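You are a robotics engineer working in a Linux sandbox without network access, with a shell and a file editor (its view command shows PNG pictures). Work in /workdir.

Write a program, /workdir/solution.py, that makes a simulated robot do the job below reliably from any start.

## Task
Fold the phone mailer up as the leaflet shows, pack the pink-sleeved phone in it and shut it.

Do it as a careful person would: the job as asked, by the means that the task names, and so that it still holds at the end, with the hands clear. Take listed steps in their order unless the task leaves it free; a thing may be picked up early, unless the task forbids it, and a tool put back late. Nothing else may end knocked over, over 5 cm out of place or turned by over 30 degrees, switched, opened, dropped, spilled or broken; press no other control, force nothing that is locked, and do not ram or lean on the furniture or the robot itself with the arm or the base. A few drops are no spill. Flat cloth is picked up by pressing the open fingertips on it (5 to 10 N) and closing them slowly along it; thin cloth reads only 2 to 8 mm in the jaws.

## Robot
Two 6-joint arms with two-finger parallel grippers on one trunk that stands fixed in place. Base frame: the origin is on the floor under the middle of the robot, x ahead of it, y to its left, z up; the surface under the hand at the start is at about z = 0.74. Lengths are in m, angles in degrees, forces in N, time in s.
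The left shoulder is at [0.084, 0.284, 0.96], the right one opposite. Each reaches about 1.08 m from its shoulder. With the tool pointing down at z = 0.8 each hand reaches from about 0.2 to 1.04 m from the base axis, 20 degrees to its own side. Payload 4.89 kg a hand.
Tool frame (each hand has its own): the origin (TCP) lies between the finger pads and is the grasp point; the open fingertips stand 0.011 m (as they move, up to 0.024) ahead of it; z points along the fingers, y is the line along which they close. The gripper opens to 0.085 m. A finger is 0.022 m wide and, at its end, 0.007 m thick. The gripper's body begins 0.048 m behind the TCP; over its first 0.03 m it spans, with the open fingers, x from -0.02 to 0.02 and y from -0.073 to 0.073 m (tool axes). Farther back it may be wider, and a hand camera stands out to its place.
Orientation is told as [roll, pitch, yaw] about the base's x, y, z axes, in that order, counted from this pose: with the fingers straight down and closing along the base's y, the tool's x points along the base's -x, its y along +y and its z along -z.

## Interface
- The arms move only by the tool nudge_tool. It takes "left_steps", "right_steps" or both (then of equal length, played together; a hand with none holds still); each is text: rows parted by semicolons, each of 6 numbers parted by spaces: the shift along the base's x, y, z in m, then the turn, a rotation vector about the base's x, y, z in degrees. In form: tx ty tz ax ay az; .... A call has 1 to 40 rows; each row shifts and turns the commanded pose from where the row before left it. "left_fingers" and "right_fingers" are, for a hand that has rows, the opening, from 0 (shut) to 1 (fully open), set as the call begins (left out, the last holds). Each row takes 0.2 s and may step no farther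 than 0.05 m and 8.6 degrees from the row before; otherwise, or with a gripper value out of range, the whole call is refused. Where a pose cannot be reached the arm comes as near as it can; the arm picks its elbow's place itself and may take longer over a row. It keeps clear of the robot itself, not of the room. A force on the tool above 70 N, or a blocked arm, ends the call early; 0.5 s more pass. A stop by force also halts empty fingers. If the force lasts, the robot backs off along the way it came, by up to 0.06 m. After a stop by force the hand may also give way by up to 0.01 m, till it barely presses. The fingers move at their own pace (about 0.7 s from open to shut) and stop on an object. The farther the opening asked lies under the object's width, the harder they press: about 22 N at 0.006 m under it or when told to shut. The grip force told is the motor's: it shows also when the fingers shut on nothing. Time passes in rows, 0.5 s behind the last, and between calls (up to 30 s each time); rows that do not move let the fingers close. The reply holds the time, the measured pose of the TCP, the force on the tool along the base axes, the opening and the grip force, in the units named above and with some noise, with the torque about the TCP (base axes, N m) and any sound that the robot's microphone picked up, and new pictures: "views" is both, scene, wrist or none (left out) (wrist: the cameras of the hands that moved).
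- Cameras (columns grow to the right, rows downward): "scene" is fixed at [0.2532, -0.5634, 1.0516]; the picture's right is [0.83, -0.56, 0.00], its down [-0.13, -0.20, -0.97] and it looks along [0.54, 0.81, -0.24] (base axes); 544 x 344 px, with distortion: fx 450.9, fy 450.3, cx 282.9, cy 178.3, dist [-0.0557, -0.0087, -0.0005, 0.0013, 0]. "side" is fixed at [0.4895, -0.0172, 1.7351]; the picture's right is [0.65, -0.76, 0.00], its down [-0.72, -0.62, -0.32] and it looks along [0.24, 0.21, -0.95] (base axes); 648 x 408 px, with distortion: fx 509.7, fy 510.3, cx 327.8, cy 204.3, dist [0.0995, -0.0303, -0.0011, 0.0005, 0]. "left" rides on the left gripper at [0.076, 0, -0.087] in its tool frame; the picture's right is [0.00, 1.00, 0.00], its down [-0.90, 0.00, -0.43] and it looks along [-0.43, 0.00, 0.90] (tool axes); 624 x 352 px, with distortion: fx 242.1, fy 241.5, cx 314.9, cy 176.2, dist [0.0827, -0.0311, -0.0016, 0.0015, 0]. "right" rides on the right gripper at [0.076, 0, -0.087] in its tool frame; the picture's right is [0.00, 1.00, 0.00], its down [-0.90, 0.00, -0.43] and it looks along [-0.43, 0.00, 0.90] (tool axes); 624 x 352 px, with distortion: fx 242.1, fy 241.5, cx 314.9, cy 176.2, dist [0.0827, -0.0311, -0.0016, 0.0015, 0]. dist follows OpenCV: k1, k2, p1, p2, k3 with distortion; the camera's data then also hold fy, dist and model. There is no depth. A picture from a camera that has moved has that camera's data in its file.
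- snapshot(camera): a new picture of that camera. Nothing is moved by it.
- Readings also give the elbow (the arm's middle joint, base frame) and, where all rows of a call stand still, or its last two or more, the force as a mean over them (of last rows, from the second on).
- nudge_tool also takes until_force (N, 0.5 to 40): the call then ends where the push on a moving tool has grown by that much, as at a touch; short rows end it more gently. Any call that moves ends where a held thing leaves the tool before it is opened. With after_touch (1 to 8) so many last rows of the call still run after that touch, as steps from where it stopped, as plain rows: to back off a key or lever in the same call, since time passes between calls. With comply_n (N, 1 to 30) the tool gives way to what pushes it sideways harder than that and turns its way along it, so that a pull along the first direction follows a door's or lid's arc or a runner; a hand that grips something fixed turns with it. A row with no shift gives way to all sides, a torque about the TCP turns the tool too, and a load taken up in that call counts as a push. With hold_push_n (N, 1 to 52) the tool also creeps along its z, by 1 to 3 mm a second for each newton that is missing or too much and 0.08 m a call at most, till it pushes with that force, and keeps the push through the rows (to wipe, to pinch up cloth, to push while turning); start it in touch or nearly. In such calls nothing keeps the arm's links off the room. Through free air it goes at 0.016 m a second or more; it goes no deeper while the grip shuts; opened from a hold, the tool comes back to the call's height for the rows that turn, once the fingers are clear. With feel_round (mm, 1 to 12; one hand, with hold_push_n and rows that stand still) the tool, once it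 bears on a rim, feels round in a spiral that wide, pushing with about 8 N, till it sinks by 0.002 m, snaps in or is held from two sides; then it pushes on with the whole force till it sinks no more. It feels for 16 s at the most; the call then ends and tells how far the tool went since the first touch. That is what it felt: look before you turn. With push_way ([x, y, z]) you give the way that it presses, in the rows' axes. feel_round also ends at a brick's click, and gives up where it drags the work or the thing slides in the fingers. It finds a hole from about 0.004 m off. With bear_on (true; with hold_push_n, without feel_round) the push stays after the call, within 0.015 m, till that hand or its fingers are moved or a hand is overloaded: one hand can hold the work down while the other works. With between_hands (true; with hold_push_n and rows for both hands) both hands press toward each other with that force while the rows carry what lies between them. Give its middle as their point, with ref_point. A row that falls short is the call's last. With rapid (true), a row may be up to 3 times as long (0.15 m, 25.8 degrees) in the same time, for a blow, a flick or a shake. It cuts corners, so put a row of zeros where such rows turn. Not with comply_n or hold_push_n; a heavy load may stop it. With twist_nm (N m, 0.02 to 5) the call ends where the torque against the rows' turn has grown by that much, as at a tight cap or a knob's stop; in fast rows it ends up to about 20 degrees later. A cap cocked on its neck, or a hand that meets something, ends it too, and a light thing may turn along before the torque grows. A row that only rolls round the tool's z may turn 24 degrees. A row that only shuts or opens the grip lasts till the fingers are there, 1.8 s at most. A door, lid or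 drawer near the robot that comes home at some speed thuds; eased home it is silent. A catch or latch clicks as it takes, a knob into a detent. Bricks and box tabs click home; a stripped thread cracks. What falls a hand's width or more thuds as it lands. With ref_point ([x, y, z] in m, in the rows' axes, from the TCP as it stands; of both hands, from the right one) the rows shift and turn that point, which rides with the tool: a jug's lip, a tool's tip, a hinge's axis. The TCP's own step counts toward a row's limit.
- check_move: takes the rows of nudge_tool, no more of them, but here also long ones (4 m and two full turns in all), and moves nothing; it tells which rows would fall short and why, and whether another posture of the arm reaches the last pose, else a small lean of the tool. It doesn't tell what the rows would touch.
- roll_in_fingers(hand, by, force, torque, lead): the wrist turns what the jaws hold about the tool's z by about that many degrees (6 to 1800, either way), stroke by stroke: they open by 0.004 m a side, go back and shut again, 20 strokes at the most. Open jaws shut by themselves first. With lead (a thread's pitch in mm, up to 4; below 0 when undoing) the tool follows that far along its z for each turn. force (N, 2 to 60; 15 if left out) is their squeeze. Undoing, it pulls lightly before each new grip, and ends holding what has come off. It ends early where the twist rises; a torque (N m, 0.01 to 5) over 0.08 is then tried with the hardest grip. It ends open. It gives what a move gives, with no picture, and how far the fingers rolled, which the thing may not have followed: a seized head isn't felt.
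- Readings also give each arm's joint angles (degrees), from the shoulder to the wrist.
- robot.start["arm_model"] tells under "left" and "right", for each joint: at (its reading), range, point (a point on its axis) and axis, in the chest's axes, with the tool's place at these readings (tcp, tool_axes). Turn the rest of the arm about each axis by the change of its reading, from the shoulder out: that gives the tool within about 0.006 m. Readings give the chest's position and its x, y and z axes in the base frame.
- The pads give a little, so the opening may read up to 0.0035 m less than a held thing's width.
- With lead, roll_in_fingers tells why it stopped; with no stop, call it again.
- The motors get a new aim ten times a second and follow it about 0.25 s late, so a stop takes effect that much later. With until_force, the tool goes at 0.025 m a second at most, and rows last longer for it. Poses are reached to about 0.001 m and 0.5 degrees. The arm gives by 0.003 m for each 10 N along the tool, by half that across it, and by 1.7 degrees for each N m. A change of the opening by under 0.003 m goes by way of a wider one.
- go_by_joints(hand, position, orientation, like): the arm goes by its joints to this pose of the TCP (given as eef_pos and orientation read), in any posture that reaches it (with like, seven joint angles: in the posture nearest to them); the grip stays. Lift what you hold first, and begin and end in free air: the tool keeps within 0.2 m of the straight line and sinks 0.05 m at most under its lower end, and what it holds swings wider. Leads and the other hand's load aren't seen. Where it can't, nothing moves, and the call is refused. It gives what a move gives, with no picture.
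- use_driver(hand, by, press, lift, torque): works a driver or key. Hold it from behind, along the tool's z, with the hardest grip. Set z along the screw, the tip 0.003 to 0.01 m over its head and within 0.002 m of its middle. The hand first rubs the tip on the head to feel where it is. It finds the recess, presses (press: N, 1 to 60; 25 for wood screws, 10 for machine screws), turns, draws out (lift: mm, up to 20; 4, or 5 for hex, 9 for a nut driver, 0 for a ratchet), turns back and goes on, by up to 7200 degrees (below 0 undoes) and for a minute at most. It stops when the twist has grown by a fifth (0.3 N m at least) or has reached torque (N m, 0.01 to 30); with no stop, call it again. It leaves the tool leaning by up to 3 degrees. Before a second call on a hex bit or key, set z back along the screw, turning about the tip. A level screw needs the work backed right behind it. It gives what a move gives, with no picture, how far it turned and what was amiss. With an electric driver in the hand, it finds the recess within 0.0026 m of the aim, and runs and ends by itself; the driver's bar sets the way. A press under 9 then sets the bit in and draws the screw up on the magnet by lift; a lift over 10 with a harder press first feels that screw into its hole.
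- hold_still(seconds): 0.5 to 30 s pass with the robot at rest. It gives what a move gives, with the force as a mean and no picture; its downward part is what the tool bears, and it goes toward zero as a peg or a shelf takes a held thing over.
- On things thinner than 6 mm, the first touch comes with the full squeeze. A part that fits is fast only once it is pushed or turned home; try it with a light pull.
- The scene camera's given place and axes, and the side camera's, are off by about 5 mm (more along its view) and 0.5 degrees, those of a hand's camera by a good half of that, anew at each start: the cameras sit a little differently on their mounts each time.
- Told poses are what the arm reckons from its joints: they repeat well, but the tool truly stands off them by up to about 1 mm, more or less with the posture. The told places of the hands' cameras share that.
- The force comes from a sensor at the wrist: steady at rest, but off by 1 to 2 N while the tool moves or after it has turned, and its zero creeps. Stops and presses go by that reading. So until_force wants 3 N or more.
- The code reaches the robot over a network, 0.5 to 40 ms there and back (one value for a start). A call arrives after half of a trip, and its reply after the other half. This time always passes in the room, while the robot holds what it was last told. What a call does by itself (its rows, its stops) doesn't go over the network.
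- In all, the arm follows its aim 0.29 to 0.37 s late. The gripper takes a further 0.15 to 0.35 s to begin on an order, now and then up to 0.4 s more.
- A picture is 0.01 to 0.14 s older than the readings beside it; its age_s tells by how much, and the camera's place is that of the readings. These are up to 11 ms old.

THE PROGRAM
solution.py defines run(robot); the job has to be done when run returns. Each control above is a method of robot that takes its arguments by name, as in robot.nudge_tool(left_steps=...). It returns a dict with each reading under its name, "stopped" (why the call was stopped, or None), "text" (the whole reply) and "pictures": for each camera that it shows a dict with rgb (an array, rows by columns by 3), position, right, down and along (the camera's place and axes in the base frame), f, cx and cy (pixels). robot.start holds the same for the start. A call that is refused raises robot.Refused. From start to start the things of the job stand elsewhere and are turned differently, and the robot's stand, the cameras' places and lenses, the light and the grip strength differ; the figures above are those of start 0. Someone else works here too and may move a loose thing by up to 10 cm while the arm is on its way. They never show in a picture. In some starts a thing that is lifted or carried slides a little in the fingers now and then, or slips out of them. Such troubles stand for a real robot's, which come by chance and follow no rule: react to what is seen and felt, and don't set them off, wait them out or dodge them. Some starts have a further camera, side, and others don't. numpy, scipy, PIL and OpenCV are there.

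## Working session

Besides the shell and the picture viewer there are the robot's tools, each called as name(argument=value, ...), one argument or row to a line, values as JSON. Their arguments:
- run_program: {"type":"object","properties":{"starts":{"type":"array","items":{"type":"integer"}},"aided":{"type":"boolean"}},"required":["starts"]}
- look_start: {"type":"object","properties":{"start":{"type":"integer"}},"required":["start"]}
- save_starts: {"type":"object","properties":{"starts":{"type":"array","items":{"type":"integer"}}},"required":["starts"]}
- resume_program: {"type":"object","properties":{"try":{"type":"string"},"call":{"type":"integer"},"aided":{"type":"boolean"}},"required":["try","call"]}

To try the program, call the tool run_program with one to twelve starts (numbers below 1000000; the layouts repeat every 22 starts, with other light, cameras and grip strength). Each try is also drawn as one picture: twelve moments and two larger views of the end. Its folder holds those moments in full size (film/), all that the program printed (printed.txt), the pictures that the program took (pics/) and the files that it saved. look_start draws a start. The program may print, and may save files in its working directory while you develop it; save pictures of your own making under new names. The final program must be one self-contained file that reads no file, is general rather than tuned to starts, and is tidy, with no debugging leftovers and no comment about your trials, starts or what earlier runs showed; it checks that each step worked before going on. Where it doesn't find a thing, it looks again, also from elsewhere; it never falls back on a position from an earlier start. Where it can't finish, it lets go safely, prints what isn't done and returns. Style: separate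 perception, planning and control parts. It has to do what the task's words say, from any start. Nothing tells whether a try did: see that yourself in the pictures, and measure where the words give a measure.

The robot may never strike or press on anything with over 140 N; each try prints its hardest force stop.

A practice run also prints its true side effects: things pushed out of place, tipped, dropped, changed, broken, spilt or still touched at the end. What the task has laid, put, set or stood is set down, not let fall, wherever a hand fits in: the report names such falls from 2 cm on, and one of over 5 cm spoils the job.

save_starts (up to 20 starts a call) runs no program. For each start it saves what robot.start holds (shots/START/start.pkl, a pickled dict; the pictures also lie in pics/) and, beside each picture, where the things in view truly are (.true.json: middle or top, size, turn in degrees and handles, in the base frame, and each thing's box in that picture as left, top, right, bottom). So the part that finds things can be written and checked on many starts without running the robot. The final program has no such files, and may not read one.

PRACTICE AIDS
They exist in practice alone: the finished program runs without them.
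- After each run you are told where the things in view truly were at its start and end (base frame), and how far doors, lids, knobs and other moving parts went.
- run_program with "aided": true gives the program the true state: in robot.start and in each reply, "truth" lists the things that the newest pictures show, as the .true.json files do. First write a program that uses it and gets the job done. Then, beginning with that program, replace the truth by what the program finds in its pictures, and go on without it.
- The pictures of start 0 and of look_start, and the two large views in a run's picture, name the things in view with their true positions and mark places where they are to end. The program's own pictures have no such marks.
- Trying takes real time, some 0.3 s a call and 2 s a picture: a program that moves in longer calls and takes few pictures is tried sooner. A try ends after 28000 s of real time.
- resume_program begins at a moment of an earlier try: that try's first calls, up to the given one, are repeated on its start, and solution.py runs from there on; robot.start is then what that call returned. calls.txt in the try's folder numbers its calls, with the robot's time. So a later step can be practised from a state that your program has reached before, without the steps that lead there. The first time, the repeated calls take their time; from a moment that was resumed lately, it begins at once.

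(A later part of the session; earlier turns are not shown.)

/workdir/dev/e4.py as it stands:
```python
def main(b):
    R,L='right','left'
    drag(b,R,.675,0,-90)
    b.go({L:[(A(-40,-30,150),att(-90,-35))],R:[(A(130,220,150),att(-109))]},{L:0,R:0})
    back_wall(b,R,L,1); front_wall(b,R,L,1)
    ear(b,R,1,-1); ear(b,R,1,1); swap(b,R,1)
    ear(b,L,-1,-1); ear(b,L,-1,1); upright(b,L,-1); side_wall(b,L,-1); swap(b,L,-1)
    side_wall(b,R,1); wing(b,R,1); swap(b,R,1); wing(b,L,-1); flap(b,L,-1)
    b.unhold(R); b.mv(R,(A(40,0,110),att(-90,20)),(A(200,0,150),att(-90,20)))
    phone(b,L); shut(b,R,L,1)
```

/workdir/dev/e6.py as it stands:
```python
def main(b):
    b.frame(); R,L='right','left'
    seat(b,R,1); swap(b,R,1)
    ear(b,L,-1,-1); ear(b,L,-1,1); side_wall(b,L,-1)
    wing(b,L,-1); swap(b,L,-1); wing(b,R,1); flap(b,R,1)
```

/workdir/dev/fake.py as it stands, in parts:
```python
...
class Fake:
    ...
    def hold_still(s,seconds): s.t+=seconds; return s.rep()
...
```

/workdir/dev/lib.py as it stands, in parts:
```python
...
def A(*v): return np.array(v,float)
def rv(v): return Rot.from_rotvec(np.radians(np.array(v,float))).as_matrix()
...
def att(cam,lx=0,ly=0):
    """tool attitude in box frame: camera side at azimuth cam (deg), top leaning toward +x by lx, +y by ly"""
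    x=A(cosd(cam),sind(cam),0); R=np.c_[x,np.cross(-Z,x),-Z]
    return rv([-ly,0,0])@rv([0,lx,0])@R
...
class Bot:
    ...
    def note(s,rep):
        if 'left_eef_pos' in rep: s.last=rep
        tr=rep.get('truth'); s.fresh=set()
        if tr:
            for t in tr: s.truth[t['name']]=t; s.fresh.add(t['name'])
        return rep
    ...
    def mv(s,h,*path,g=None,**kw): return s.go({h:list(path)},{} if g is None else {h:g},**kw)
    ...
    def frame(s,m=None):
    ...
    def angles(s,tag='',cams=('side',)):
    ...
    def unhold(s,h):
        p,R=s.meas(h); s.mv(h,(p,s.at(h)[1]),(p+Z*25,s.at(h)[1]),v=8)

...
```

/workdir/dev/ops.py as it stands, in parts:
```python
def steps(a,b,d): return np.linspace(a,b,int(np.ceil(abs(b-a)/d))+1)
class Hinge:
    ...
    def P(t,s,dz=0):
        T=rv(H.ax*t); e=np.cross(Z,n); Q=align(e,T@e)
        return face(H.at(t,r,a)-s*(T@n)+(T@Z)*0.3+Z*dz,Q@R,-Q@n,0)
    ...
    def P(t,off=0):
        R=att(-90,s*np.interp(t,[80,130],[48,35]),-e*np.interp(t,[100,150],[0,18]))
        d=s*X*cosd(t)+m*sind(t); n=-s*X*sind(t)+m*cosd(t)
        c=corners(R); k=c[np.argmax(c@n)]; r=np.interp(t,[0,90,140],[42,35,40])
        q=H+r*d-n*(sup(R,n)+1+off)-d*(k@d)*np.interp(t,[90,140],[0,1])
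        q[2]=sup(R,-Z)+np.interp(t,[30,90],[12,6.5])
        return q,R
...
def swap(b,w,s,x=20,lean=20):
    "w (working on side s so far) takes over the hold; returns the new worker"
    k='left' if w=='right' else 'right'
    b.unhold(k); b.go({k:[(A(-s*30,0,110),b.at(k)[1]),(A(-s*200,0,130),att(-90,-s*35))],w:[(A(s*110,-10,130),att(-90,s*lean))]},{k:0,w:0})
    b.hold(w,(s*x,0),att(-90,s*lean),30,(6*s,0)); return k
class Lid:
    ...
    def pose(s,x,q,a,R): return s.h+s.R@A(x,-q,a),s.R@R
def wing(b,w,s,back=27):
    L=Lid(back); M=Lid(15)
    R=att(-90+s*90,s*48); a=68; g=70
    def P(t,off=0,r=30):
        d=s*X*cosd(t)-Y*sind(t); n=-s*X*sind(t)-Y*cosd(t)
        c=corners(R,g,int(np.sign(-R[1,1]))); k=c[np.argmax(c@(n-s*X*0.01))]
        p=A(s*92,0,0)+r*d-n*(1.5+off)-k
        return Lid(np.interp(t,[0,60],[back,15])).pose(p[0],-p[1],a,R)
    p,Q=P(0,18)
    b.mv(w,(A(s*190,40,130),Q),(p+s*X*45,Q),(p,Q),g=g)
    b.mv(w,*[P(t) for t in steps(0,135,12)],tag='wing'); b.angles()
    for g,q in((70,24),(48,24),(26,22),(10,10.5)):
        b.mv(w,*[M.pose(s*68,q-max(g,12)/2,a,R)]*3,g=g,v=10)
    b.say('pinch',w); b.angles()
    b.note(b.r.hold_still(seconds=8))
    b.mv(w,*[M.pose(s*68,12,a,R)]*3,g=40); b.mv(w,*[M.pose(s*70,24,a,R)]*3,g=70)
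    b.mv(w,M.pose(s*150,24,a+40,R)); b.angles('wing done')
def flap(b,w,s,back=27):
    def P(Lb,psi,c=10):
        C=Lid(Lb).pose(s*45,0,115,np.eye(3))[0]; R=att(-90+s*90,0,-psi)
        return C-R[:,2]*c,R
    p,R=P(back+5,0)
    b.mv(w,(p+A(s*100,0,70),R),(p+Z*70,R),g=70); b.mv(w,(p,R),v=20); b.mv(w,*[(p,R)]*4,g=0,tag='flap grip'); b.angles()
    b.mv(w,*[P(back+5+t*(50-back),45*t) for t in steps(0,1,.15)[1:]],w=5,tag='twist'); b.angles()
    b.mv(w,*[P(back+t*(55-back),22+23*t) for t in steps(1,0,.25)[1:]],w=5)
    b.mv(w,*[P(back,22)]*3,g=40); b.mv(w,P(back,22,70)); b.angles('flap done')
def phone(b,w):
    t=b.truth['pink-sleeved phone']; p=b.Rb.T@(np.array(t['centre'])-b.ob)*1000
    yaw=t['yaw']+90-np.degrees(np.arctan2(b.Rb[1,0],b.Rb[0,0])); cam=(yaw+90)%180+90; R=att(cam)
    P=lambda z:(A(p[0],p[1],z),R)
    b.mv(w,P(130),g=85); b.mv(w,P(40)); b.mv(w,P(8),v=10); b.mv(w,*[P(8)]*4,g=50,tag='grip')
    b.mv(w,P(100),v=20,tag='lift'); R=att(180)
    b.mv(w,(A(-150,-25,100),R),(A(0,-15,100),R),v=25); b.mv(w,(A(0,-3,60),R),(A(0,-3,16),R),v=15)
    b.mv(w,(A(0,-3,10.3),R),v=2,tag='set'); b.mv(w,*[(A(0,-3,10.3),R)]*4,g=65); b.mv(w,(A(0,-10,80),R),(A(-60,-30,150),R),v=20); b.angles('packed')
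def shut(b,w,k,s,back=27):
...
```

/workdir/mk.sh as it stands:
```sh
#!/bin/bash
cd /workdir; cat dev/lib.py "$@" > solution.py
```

View /workdir/runs/034_start9/film.png

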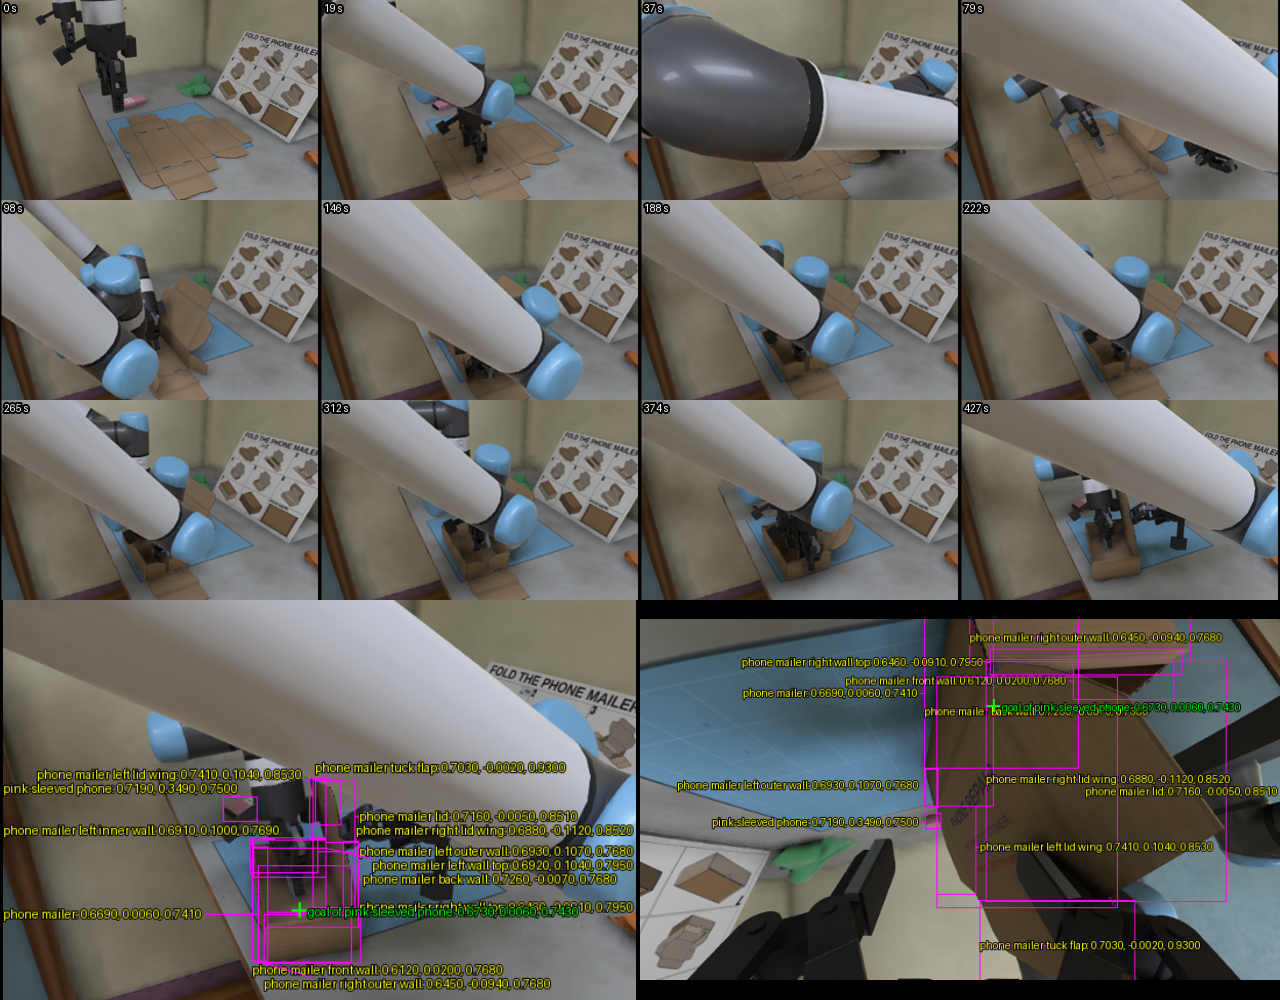

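```bash
cd /workdir && head -c 6500 runs/034_start9/printed.txt; tail -32 runs/034_start9/calls.txt | cut -c1-150; ls runs/034_start9/pics | tail -12
```

```text
off [ 26.9 -43.1   0. ] 2.0
[press] t=4 R -0.5 -0.4 3.2 F 1.0 -2.5 8.4 o 85.7
[dragged] t=6 R 25.8 -42.2 2.8 F -1.3 2.7 6.5 o 85.7
off [ 13.  -13.3   0. ] 0.0
[press] t=11 R -0.1 -0.1 3.1 F 1.0 -2.4 8.6 o 85.7
[dragged] t=12 R 11.8 -12.6 3.0 F -1.6 2.2 7.7 o 86.5
off [ 7.  -3.7  0. ] 0.0
[press] t=17 R 0.3 -0.5 2.9 F 1.5 -2.8 9.3 o 85.7
[dragged] t=18 R 5.4 -3.2 2.9 F -2.4 1.6 6.4 o 86.0
[hold] t=28 L 0.4 -29.6 6.8 F -4.0 -10.3 30.4
[lid sq 4.7] t=33 R 116.8 223.5 2.2 F 2.4 11.8 -0.5
[lid up] t=34 R 116.4 203.7 64.4 F 3.3 10.4 4.5
  <> box 3.0 -1.0 1.0 -90.0 0 BW=3 L=32 RLW=2
  <> BW=-0 L=8
[lid2] t=38 R 110.7 223.2 6.1 F -0.2 7.9 0.9
[lid85] t=41 R 109.7 92.7 135.4 F 0.7 2.3 0.9
  <> BW=54 L=42 RLW=6
[down] t=44 R 49.3 61.8 43.8 F 1.3 2.8 2.5
  <> BW=101 L=20 RLW=1
[crease 170 152] t=48 R 51.2 28.6 23.8 F 1.7 18.4 16.5
  <> box 4.0 -2.0 1.0 -90.0 0 BW=149 LBE=-37 L=-44 RBE=-37
  <back done> box 4.0 -2.0 1.0 -91.0 0 BW=88 LBE=-31 L=-26 RBE=-28
[hold] t=85 L 5.0 13.3 4.4 F 0.6 8.3 25.9
[front sq 4.5] t=90 R 34.8 -125.1 0.6 F 0.7 -14.6 3.0
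[front up] t=92 R 35.1 -109.2 38.9 F 3.3 -14.3 6.8
  <> FW=46
  <> FW=18
[crease 161 151] t=100 R 34.9 -30.3 22.6 F 1.0 -18.2 10.7
  <> FW=152 LFE=-44 RFE=-44
  <front done> FW=94 LFE=-37 RFE=-37
[ear] t=136 R 67.3 -40.0 14.1 F 0.1 0.6 -0.6
  <> FW=86 RFE=164
  <ear done> RFE=98
[ear] t=156 R 67.6 37.8 13.5 F 0.8 -0.9 1.0
  <> BW=80 RBE=167
  <ear done> box 4.0 -3.0 1.0 -91.0 0 RBE=100
[hold] t=181 R 19.8 -1.5 2.9 F 6.2 -0.2 29.8
[ear] t=188 L -66.7 -40.1 13.5 F 0.5 -1.1 -2.6
  <> box 4.0 -2.0 1.0 -91.0 0 FW=85 LFE=163
  <ear done> LFE=97
[ear] t=209 L -66.8 38.5 13.1 F -0.0 -0.9 1.1
  <> box 3.0 -2.0 1.0 -91.0 0 BW=77 LBE=160
  <ear done> LBE=96
[top] t=228 L -95.7 25.5 50.0 F -2.5 -0.7 7.6
  <> BW=86
  <>
[top] t=232 L -95.7 -26.1 49.2 F -0.8 -0.6 4.9
  <> FW=92
  <>
[side sq 5.8] t=238 L -222.1 0.1 0.3 F -14.2 0.9 4.5
[side up] t=239 L -199.7 -0.2 44.2 F -10.0 -2.5 11.0
  <> LIW=47 LWT=9
  <> LIW=19 LWT=-0
[touch] t=243 L -220.1 -0.6 0.8 F -2.7 1.1 3.3
[side 40] t=245 L -163.6 -0.3 76.9 F -3.4 1.6 2.7
  <> LIW=41 LOW=35 LWT=11
[side up] t=247 L -83.8 -1.1 95.4 F -2.9 0.4 3.3
  <> LIW=32 LOW=91 LWT=7
  <free> LIW=21 LOW=43 LWT=1
[E] t=253 L -113.6 -1.0 59.8 F -3.7 0.6 4.3
  <> LOW=87
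[E62] t=254 L -108.9 -1.0 59.0 F -10.4 -0.2 3.9
  <> LBE=105 LFE=111 LOW=91 LWT=9
[E56] t=255 L -104.6 -0.8 59.7 F -14.8 -1.9 11.5
  <> LBE=108 LFE=124 LWT=48
[E47] t=257 L -103.8 -0.7 58.9 F -20.6 -7.7 30.6
  <> LBE=105 LFE=116 LWT=57
  <released> box 4.0 -2.0 1.0 -91.0 0 LBE=96 LFE=97 LOW=52 LWT=37
[in150] t=272 L -130.9 -1.1 59.7 F 0.5 -1.4 -1.0 o 55.7
  <> LOW=60 LWT=40
[in125] t=274 L -106.1 -1.3 55.6 F 0.3 -1.2 -1.2 o 55.7
  <> LIW=24 LOW=75 LWT=46
[in105] t=275 L -86.0 -1.0 48.4 F -0.3 -1.1 -0.9 o 55.7
  <> LOW=89 LWT=47
   !! ['stopped in row 3 (left hand): the held thing left the tool; the commanded pose is now the measured one']
[pinch] t=288 L -99.6 0.1 6.7 F 0.3 2.1 1.0 o 9.5
  <locked> box 1.0 -1.0 1.0 -91.0 0 LBE=90 LFE=90 LIW=101 LWT=78
   !! ['heard: click, click']
[seat] t=297 L -96.3 -0.0 55.7 F -1.3 -4.3 20.3
  <> LIW=92 LWT=88
  <seated> box -0.0 -1.0 1.0 -91.0 0
[hold] t=321 L -19.5 0.3 2.8 F -6.0 -0.6 28.2
[side sq 3.6] t=328 R 226.0 0.6 0.4 F 15.6 -2.7 6.9
[side up] t=329 R 201.6 0.8 43.7 F 8.0 -2.9 10.3
  <> box 1.0 -1.0 1.0 -91.0 0 RIW=52 RWT=8
  <> RIW=42 ROW=6
[touch] t=333 R 222.3 0.3 -0.1 F 7.1 -2.3 4.6
[side 40] t=334 R 163.4 0.5 75.2 F 1.8 -1.4 2.2
  <> RIW=43 ROW=37 RWT=10
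[side up] t=337 R 83.8 0.9 93.6 F 1.5 -0.3 2.3
  <> RIW=37 ROW=91 RWT=8
  <free> RIW=23 ROW=43 RWT=1
[E] t=342 R 113.8 1.0 58.4 F 2.9 -0.5 3.1
  <> box 1.0 0.0 1.0 -91.0 0 ROW=91
[E62] t=344 R 110.6 1.1 58.9 F 14.4 -3.3 4.1
  <> FW=91 RBE=108 RFE=122 RWT=23
[E56] t=345 R 100.8 2.4 58.8 F 5.2 -0.5 10.4
  <> RBE=106 RFE=117 RIW=27 RWT=64
[E47] t=346 R 99.6 2.2 56.1 F 7.7 -4.3 24.7
  <> RIW=14 RWT=84
  <released> RBE=100 RIW=21 ROW=52 RWT=49
[in150] t=362 R 130.7 0.8 57.7 F 0.9 0.4 0.5 o 54.9
  <> RFE=98 RIW=22 ROW=58
[in125] t=364 R 105.9 1.2 53.6 F 0.6 0.2 0.8 o 54.9
  <> RIW=24 ROW=72 RWT=55
[in105] t=365 R 86.9 1.4 47.2 F 2.4 -0.7 1.7 o 55.2
  <> ROW=88 RWT=53
   !! ['stopped in row 4 (right hand): the held thing left the tool; the commanded pose is now the measured one']
   !! ['stopped in row 3 (right hand): the held thing left the tool; the commanded pose is now the measured one']
[pinch] t=379 R 101.1 -0.5 7.7 F 3.0 0.1 4.8 o 10.9
  <locked> box 1.0 0.0 1.0 -90.0 0 RBE=90 RFE=90 RIW=101 ROW=90 RWT=78
   !! ['heard: click, click']
[seat] t=389 R 96.7 -0.3 55.7 F 0.3 -3.9 20.7
  <> RIW=91 RWT=88
  <seated>
[wing] t=409 R 83.1 91.5 120.8 F 9.3 2.4 8.3 o 73.6
  <> BW=90 L=5 RLW=14
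[pinch] t=415 R 70.0 74.1 127.8 F 8.8 -1.2 15.6 o 11.2
  <> L=3 RLW=11
   !! ['stopped in row 2 (left hand): the force on the tool passed its limit at 70 N (the readings are from after the stop); the commanded pose is now the measured one']
stopped early
226 370.7 s nudge_tool
227 372.8 s nudge_tool
228 373.9 s nudge_tool
229 375.1 s nudge_tool
230 377.3 s nudge_tool
231 378.3 s nudge_tool
232 379.3 s nudge_tool
233 381.4 s nudge_tool
234 383.0 s nudge_tool
235 384.1 s nudge_tool
236 384.1 s snapshot
237 387.3 s nudge_tool
238 388.9 s nudge_tool
239 388.9 s snapshot
240 388.9 s snapshot
241 399.5 s hold_still
242 400.7 s nudge_tool
243 401.7 s nudge_tool
244 401.7 s snapshot
245 401.7 s snapshot
246 404.8 s nudge_tool
247 408.6 s nudge_tool
248 408.6 s snapshot
249 410.1 s nudge_tool
250 412.2 s nudge_tool
251 413.5 s nudge_tool
252 414.7 s nudge_tool
253 414.7 s snapshot
254 423.2 s hold_still
255 424.5 s nudge_tool
256 425.8 s nudge_tool
257 426.6 s nudge_tool
270_right.json
270_right.png
271_side.json
271_side.png
276_right.json
276_right.png
277_side.json
277_side.png
280_side.json
280_side.png
285_side.json
285_side.png
```

```bash
cd /workdir && python3 -c "
import cv2,numpy as np
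ims=[cv2.imread('runs/034_start9/pics/%s.png'%n) for n in ['277_side','280_side','285_side','276_right']]
print([i.shape for i in ims])
o=[cv2.resize(i[60:330,180:520],None,fx=2,fy=2,interpolation=cv2.INTER_CUBIC) for i in ims[:3]]+[cv2.resize(ims[3],(680,540))]
cv2.imwrite('tmp/v.png',np.vstack([np.hstack(o[:2]),np.hstack(o[2:])]))
"
```

```text
[(408, 648, 3), (408, 648, 3), (408, 648, 3), (352, 624, 3)]
```

View /workdir/tmp/v.png

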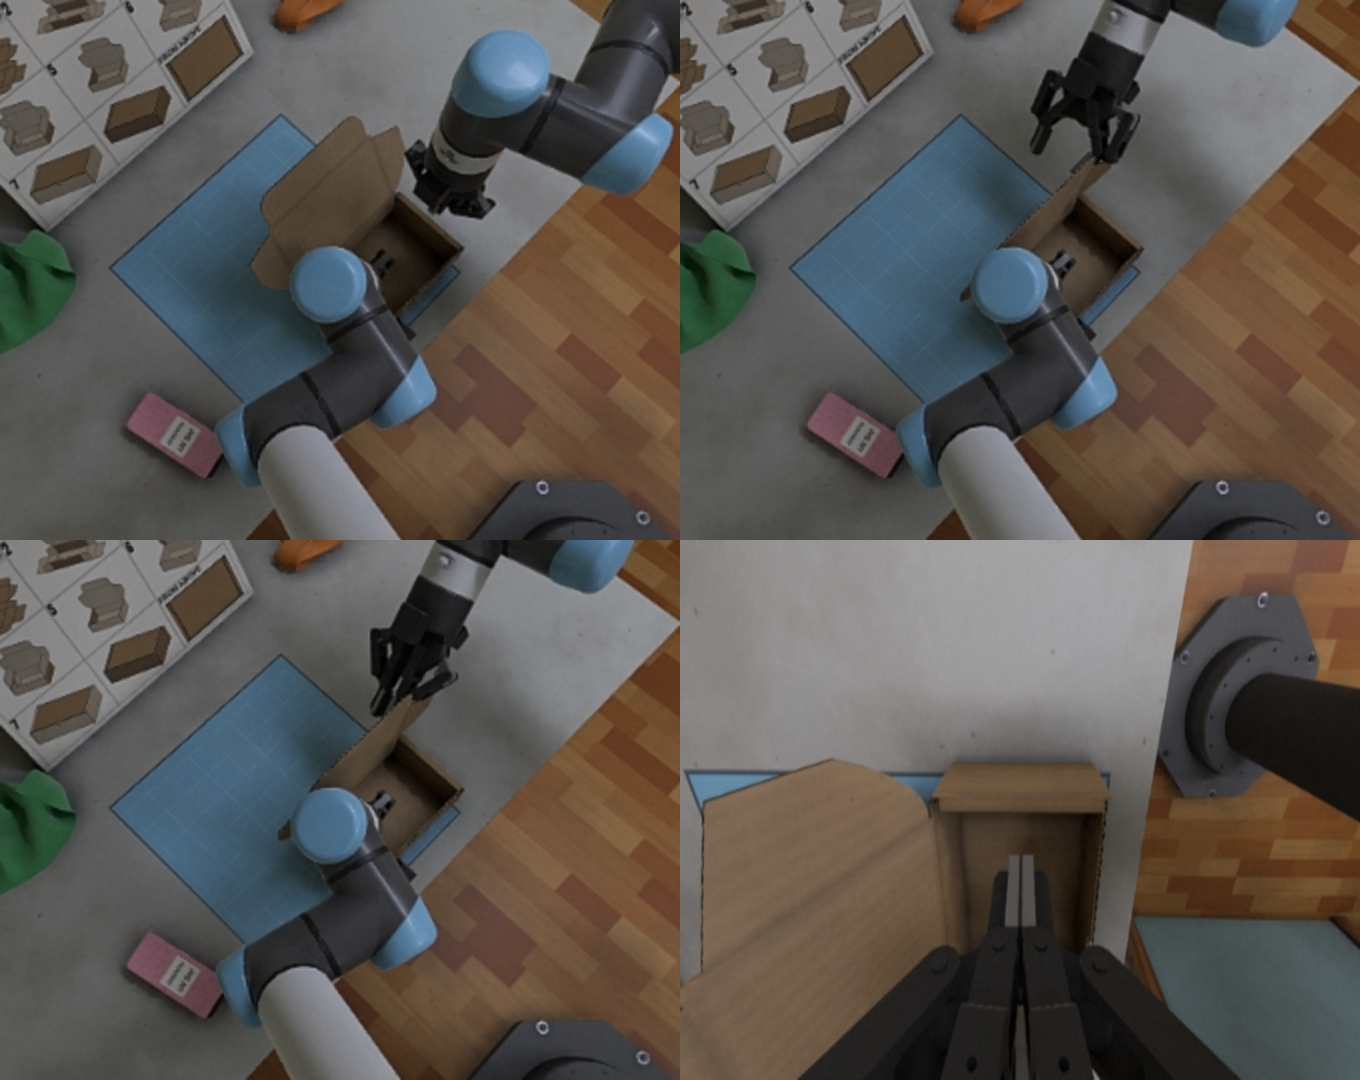

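```bash
cd /workdir && python3 - <<'E'
s=open('dev/ops.py').read()
i=s.index('def wing('); j=s.index('def flap(')
s=s[:i]+'''def wing(b,w,s,back=26):
    L=Lid(back); R=att(-90+s*90,s*35)
    def T(t,out=0):
        Q=rv(-s*t*Z); p=A(s*92,0,72)+Q@(s*16*X-R[:,2]*out)
        return L.pose(p[0],-p[1],p[2],Q@R)
    b.mv(w,(T(0,60)[0]+A(s*30,-30,20),T(0)[1]),T(0,55),g=50); b.mv(w,T(0),v=20); b.mv(w,*[T(0)]*4,g=0,tag='wing grip'); b.angles()
    b.mv(w,*[T(t) for t in steps(0,115,8)[1:]],tag='twist'); b.angles()
    b.mv(w,*[T(t) for t in steps(115,62,8)[1:]]); b.mv(w,*[T(62)]*3,g=30); b.mv(w,T(62,50),v=20); b.angles('twisted')
    R=att(-90+s*90,s*48); P=lambda x,q,g:L.pose(s*x,q+g/2,72,R)
    b.mv(w,P(165,-8,34),P(135,-8,34),g=34); b.mv(w,P(85,-6,34),v=8,tag='in'); b.angles()
    b.mv(w,P(80,-2,26),P(80,-2,26),P(66,-2,26),g=26,v=6,tag='in'); b.angles()
    b.mv(w,*[P(66,-2,16)]*3,g=16); b.mv(w,*[P(66,-2,9)]*3,g=7,tag='pinch'); b.angles()
    b.note(b.r.hold_still(seconds=8))
    b.mv(w,*[P(66,-2,28)]*2,g=28,v=5);b.mv(w,*[P(66,-3,56)]*2,g=56,v=5)
    b.mv(w,P(150,-3,56)); b.angles('wing done')
'''+s[j:]
open('dev/ops.py','w').write(s)
open('dev/e6.py','w').write('''def main(b):
    R,L='right','left'
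    b.frame(); b.angles('',('side','right'))
    wing(b,R,1); swap(b,R,1); wing(b,L,-1); flap(b,L,-1)
    b.unhold(R); b.mv(R,(A(40,0,110),att(-90,20)),(A(200,0,150),att(-90,20)))
    phone(b,L)
''')
E
./mk.sh dev/ops.py dev/e4.py; python3 dev/fake.py 9 | tail -15; ./mk.sh dev/ops.py dev/e6.py
```

```text
9 calls 236 t 519 {'hands': np.float64(5.038), 'arms': np.float64(54.254), 'd': np.float64(0.839)}WARN call 16 ['main:341'] {'right reach': np.float64(0.839)}
WARN call 17 ['main:342', 'back_wall:174', 'hold:121', 'mv:89'] {'right reach': np.float64(0.839)}
WARN call 18 ['main:342', 'back_wall:174', 'hold:123', 'mv:89'] {'right reach': np.float64(0.839)}
WARN call 19 ['main:342', 'back_wall:174', 'hold:124', 'press:117', 'shift:91', 'mv:89'] {'right reach': np.float64(0.839)}
WARN call 20 ['main:342', 'back_wall:174', 'hold:124', 'press:117', 'shift:91', 'mv:89'] {'right reach': np.float64(0.839)}
WARN call 21 ['main:342', 'back_wall:174', 'hold:124', 'press:117', 'shift:91', 'mv:89'] {'right reach': np.float64(0.839)}
WARN call 22 ['main:342', 'back_wall:176', 'edge_lift:151', 'mv:89'] {'right reach': np.float64(0.836)}
WARN call 23 ['main:342', 'back_wall:176', 'edge_lift:153', 'mv:89'] {'right reach': np.float64(0.827)}
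WARN call 24 ['main:342', 'back_wall:176', 'edge_lift:153', 'mv:89'] {'right reach': np.float64(0.821)}
WARN call 25 ['main:342', 'back_wall:176', 'edge_lift:153', 'mv:89'] {'right reach': np.float64(0.819)}
WARN call 26 ['main:342', 'back_wall:176', 'edge_lift:153', 'mv:89'] {'right reach': np.float64(0.817)}
WARN call 27 ['main:342', 'back_wall:176', 'edge_lift:157', 'mv:89'] {'right reach': np.float64(0.807)}
WARN call 110 ['main:344', 'side_wall:225', 'side_roll:257', 'side_close:262', 'mv:89'] {'hands': 5}
WARN call 154 ['main:345', 'side_wall:225', 'side_roll:257', 'side_close:262', 'mv:89'] {'hands': 5}
WARN call 187 ['main:345', 'wing:284', 'mv:89'] {'left reach': np.float64(0.807)}
WARN call 211 ['main:347', 'phone:307', 'mv:89'] {'left q6': -173}
WARN call 212 ['main:347', 'phone:307', 'mv:89'] {'left q6': -173}
WARN call 213 ['main:347', 'phone:307', 'mv:89'] {'left q6': -173}
WARN call 214 ['main:347', 'phone:307', 'mv:89'] {'left q6': -173}
WARN call 215 ['main:347', 'phone:308', 'mv:89'] {'left q6': -173}
```

resume_program(
  try="034_start9",
  call=245,
  aided=true,
)

```text
start 9: the program ran to its end; ended at 527 s after 79 calls; force stops 0; side effects: none; picture: runs/035_start9/film.png
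truly, at the start (base frame, m): phone mailer middle [0.719, 0.025, 0.741], turned -92.0 degrees; pink-sleeved phone middle [0.719, 0.349, 0.75], turned 103.0 degrees; phone mailer inside top [0.723, 0.025, 0.743], turned -92.0 degrees; phone mailer right front ear middle [0.63, -0.097, 0.741], turned to -0.0 degrees (shut 90.0, open 0.0); phone mailer front wall middle [0.634, 0.029, 0.741], turned to 0.0 degrees (shut 90.0, open 0.0); phone mailer right outer wall middle [0.714, -0.105, 0.741], turned to -0.0 degrees (shut 90.0, open 0.0); phone mailer right wall top middle [0.712, -0.134, 0.741], turned to 0.0 degrees (shut 90.0, open 0.0); phone mailer right inner wall middle [0.711, -0.164, 0.741], turned to 0.0 degrees (shut 90.0, open 0.0); phone mailer right back ear middle [0.798, -0.104, 0.741], turned to 0.0 degrees (shut 90.0, open 0.0); phone mailer left front ear middle [0.64, 0.155, 0.741], turned to -0.0 degrees (shut 90.0, open 0.0); phone mailer left inner wall middle [0.727, 0.214, 0.741], turned to 0.0 degrees (shut 90.0, open 0.0); phone mailer back wall middle [0.805, 0.022, 0.741], turned to -0.0 degrees (shut 90.0, open 0.0); phone mailer left wall top middle [0.726, 0.185, 0.741], turned to 0.0 degrees (shut 90.0, open 0.0); phone mailer left outer wall middle [0.725, 0.155, 0.741], turned to -0.0 degrees (shut 90.0, open 0.0); phone mailer right lid wing middle [0.885, -0.093, 0.741], turned to 0.0 degrees (shut 90.0, open 0.0); phone mailer left back ear middle [0.809, 0.147, 0.741], turned to 0.0 degrees (shut 90.0, open 0.0)
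truly, at the end (base frame, m): phone mailer middle [0.679, 0.006, 0.741], turned -90.0 degrees; pink-sleeved phone middle [0.675, 0.009, 0.753], turned -180.0 degrees; phone mailer inside top [0.683, 0.006, 0.743], turned -90.0 degrees; phone mailer left lid wing middle [0.752, 0.094, 0.856], turned to 102.7 degrees (shut 90.0, open 0.0); phone mailer left wall top middle [0.679, 0.106, 0.795], turned to 87.9 degrees (shut 90.0, open 0.0); phone mailer left front ear middle [0.646, 0.106, 0.766], turned to 89.5 degrees (shut 90.0, open 0.0); phone mailer left inner wall middle [0.679, 0.102, 0.769], turned to 91.3 degrees (shut 90.0, open 0.0); phone mailer left outer wall middle [0.679, 0.109, 0.768], turned to 89.5 degrees (shut 90.0, open 0.0); phone mailer lid middle [0.768, 0.006, 0.845], turned to -23.7 degrees (shut 90.0, open 0.0); phone mailer right lid wing middle [0.751, -0.084, 0.856], turned to 96.9 degrees (shut 90.0, open 0.0); phone mailer front wall middle [0.62, 0.006, 0.768], turned to 90.9 degrees (shut 90.0, open 0.0); phone mailer tuck flap middle [0.787, 0.006, 0.918], turned to 45.8 degrees (shut 90.0, open 0.0); phone mailer left back ear middle [0.713, 0.106, 0.768], turned to 89.6 degrees (shut 90.0, open 0.0); phone mailer right wall top middle [0.679, -0.095, 0.795], turned to 88.4 degrees (shut 90.0, open 0.0); phone mailer back wall middle [0.74, 0.006, 0.768], turned to 86.4 degrees (shut 90.0, open 0.0); phone mailer right outer wall middle [0.679, -0.098, 0.768], turned to 89.5 degrees (shut 90.0, open 0.0)
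truly, parts that move: phone mailer right front ear turns from 90 (shut) to 0 (open) degrees: -0 at the start, -65.1 to 163.7 on the way, 89.5 at the end; phone mailer front wall turns from 90 (shut) to 0 (open) degrees: 0 at the start, 0 to 156.6 on the way, 90.9 at the end; phone mailer right outer wall turns from 90 (shut) to 0 (open) degrees: -0 at the start, -0.1 to 91.6 on the way, 89.5 at the end; phone mailer right wall top turns from 90 (shut) to 0 (open) degrees: 0 at the start, 0 to 96.2 on the way, 88.4 at the end; phone mailer right inner wall turns from 90 (shut) to 0 (open) degrees: 0 at the start, 0 to 109 on the way, 90.8 at the end; phone mailer right back ear turns from 90 (shut) to 0 (open) degrees: 0 at the start, -52.3 to 166.8 on the way, 89.5 at the end; phone mailer left front ear turns from 90 (shut) to 0 (open) degrees: -0 at the start, -65.1 to 162.9 on the way, 89.5 at the end; phone mailer left inner wall turns from 90 (shut) to 0 (open) degrees: 0 at the start, 0 to 103.2 on the way, 91.3 at the end
  <> box -0.0 -0.0 1.0 -90.0 0 BW=86 FW=91 LBE=90 LFE=90 LIW=91 LOW=89 LWT=88 RBE=90 RFE=90 RIW=91 RLW=1 ROW=90 RWT=88
[wing grip] t=407 R 108.3 92.8 118.9 F -0.2 1.3 1.4 o 3.1
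  <> L=-21 RLW=-0
[twist] t=410 R 86.4 79.5 125.4 F 2.8 -0.2 -1.8 o 2.8
  <> L=-22 RLW=114
  <twisted> RLW=57
[in] t=420 R 86.1 82.7 124.2 F 2.7 -1.0 1.3 o 33.9
  <> RLW=116
[in] t=421 R 67.1 83.0 124.0 F 2.6 -0.7 1.5 o 26.3
  <> RLW=143
[pinch] t=424 R 66.6 91.1 120.9 F 0.3 1.0 2.8 o 7.6
  <> RLW=172
  <wing done> box 1.0 -0.0 1.0 -90.0 0 RLW=103
[hold] t=448 R 20.9 0.5 3.0 F 8.3 -0.7 30.4
[wing grip] t=456 L -108.0 90.3 115.4 F -1.3 0.1 1.0 o 2.8
  <> box -0.0 -1.0 1.0 -90.0 0 RLW=98
[twist] t=459 L -86.3 76.3 121.5 F -3.6 0.5 -1.0 o 3.1
  <> BW=88 LLW=115 L=-24
  <twisted> LLW=59
[in] t=469 L -86.5 79.5 120.3 F -3.2 -0.7 1.6 o 33.9
  <> LLW=117
[in] t=471 L -67.7 79.7 120.8 F -4.0 0.3 1.6 o 26.3
  <> LLW=143
[pinch] t=473 L -66.5 87.1 116.8 F -2.4 0.7 2.1 o 7.6
  <> LLW=172
  <wing done> LLW=103
[flap grip] t=491 L -46.2 117.7 157.5 F -2.8 -2.0 2.1 o 3.1
  <> box -1.0 -1.0 1.0 -90.0 0 BW=86 L=-25 TF=28
[twist] t=494 L -46.3 147.8 131.2 F -2.5 8.9 14.5 o 3.1
  <> L=-44 TF=95
  <flap done> L=-22 TF=46
[grip] t=513 L -344.2 36.2 5.2 F -2.3 -0.0 3.2 o 56.0
[lift] t=515 L -344.1 35.8 97.7 F -2.4 1.3 2.7 o 56.0
[set] t=523 L -1.8 -5.2 9.3 F -1.9 -0.6 4.4 o 56.0
  <packed> box -0.0 -0.0 1.0 -90.0 0 L=-24
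```

```bash
cd /workdir && tail -3 runs/035_start9/calls.txt; cat > dev/e6.py <<'E'
def main(b):
    R,L='right','left'
    b.frame(); b.angles('',('side','left'))
    b.mv(L,(A(-200,-40,170),att(180,-20)))
    shut(b,R,L,1,24)
E
./mk.sh dev/ops.py dev/e6.py
```

```text
322 524.2 s nudge_tool
323 526.7 s nudge_tool
324 526.7 s snapshot
```

resume_program(
  try="035_start9",
  call=324,
  aided=true,
)

```text
start 9: the program ran to its end; ended at 580 s after 41 calls; force stops 0; side effects: none; picture: runs/036_start9/film.png
truly, at the start (base frame, m): phone mailer middle [0.719, 0.025, 0.741], turned -92.0 degrees; pink-sleeved phone middle [0.719, 0.349, 0.75], turned 103.0 degrees; phone mailer inside top [0.723, 0.025, 0.743], turned -92.0 degrees; phone mailer right front ear middle [0.63, -0.097, 0.741], turned to -0.0 degrees (shut 90.0, open 0.0); phone mailer front wall middle [0.634, 0.029, 0.741], turned to 0.0 degrees (shut 90.0, open 0.0); phone mailer right outer wall middle [0.714, -0.105, 0.741], turned to -0.0 degrees (shut 90.0, open 0.0); phone mailer right wall top middle [0.712, -0.134, 0.741], turned to 0.0 degrees (shut 90.0, open 0.0); phone mailer right inner wall middle [0.711, -0.164, 0.741], turned to 0.0 degrees (shut 90.0, open 0.0); phone mailer right back ear middle [0.798, -0.104, 0.741], turned to 0.0 degrees (shut 90.0, open 0.0); phone mailer left front ear middle [0.64, 0.155, 0.741], turned to -0.0 degrees (shut 90.0, open 0.0); phone mailer left inner wall middle [0.727, 0.214, 0.741], turned to 0.0 degrees (shut 90.0, open 0.0); phone mailer back wall middle [0.805, 0.022, 0.741], turned to -0.0 degrees (shut 90.0, open 0.0); phone mailer left wall top middle [0.726, 0.185, 0.741], turned to 0.0 degrees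 (shut 90.0, open 0.0); phone mailer left outer wall middle [0.725, 0.155, 0.741], turned to -0.0 degrees (shut 90.0, open 0.0); phone mailer right lid wing middle [0.885, -0.093, 0.741], turned to 0.0 degrees (shut 90.0, open 0.0); phone mailer left back ear middle [0.809, 0.147, 0.741], turned to 0.0 degrees (shut 90.0, open 0.0)
truly, at the end (base frame, m): phone mailer middle [0.678, 0.0, 0.741], turned -90.0 degrees; pink-sleeved phone middle [0.674, 0.004, 0.753], turned 180.0 degrees; phone mailer inside top [0.682, 0.0, 0.743], turned -90.0 degrees; phone mailer left wall top middle [0.679, 0.1, 0.795], turned to 87.7 degrees (shut 90.0, open 0.0); phone mailer left outer wall middle [0.679, 0.103, 0.768], turned to 89.5 degrees (shut 90.0, open 0.0); phone mailer left lid wing middle [0.683, 0.088, 0.774], turned to 102.5 degrees (shut 90.0, open 0.0); phone mailer left inner wall middle [0.679, 0.096, 0.769], turned to 91.6 degrees (shut 90.0, open 0.0); phone mailer left back ear middle [0.714, 0.1, 0.768], turned to 89.6 degrees (shut 90.0, open 0.0); phone mailer lid middle [0.683, 0.0, 0.793], turned to 95.0 degrees (shut 90.0, open 0.0); phone mailer tuck flap middle [0.624, 0.0, 0.769], turned to 84.0 degrees (shut 90.0, open 0.0); phone mailer front wall middle [0.62, 0.0, 0.768], turned to 90.8 degrees (shut 90.0, open 0.0); phone mailer back wall middle [0.739, 0.0, 0.768], turned to 86.2 degrees (shut 90.0, open 0.0); phone mailer right wall top middle [0.678, -0.1, 0.795], turned to 88.4 degrees (shut 90.0, open 0.0); phone mailer right lid wing middle [0.682, -0.09, 0.774], turned to 96.9 degrees (shut 90.0, open 0.0); phone mailer right front ear middle [0.645, -0.1, 0.766], turned to 89.5 degrees (shut 90.0, open 0.0); phone mailer right inner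 wall middle [0.678, -0.096, 0.769], turned to 90.8 degrees (shut 90.0, open 0.0)
truly, parts that move: phone mailer right front ear turns from 90 (shut) to 0 (open) degrees: -0 at the start, -0 to 89.5 on the way, 89.5 at the end; phone mailer front wall turns from 90 (shut) to 0 (open) degrees: 0 at the start, 0 to 91.2 on the way, 90.8 at the end; phone mailer right outer wall turns from 90 (shut) to 0 (open) degrees: -0 at the start, -0 to 89.5 on the way, 89.5 at the end; phone mailer right wall top turns from 90 (shut) to 0 (open) degrees: 0 at the start, 0 to 88.5 on the way, 88.4 at the end; phone mailer right inner wall turns from 90 (shut) to 0 (open) degrees: 0 at the start, 0 to 90.8 on the way, 90.8 at the end; phone mailer right back ear turns from 90 (shut) to 0 (open) degrees: 0 at the start, 0 to 89.9 on the way, 89.5 at the end; phone mailer left front ear turns from 90 (shut) to 0 (open) degrees: -0 at the start, -0 to -0 on the way, -0 at the end; phone mailer left inner wall turns from 90 (shut) to 0 (open) degrees: 0 at the start, 0 to 91.6 on the way, 91.6 at the end
  <> box -0.0 -0.0 1.0 -90.0 0 BW=86 FW=91 LBE=90 LIW=91 LLW=103 LOW=90 LWT=88 L=-24 RBE=90 RIW=91 RLW=97 ROW=90 RWT=88 TF=46
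[hold] t=537 L -102.1 -4.6 54.9 F 0.2 0.2 32.8
[L15] t=545 R -15.3 30.3 169.0 F 0.2 -1.0 5.0 o 36.1
  <> L=11 TF=87
[L45] t=547 R -15.5 -19.7 119.9 F -0.2 -4.7 8.0 o 37.5
  <> box 1.0 -0.0 1.0 -90.0 0 LBE=91 L=48 RFE=90 TF=86
[L60] t=549 R -15.5 -25.4 93.3 F 0.6 -7.4 7.8 o 38.4
  <> BW=84 L=65 TF=99
[L67] t=550 R -15.4 -28.8 81.2 F 0.7 -5.0 5.1 o 38.4
  <> L=72 TF=100
[L73] t=551 R -15.4 -30.8 72.0 F 0.8 -5.8 4.9 o 38.4
  <> L=78
   !! ['stopped in row 4 (right hand): the held thing left the tool; the commanded pose is now the measured one']
[off] t=553 R -15.0 -42.7 68.5 F 0.3 -0.6 3.3 o 36.1
  <> box 5.0 -0.0 1.0 -90.0 0 BW=86 L=81 TF=95
[down] t=555 R -15.4 -47.9 44.3 F -0.4 -1.8 3.6 o 36.1
  <> box 6.0 -0.0 1.0 -90.0 0 L=95 TF=84
  <> box 6.0 -1.0 1.0 -90.0 0
  <end> LBE=90
```

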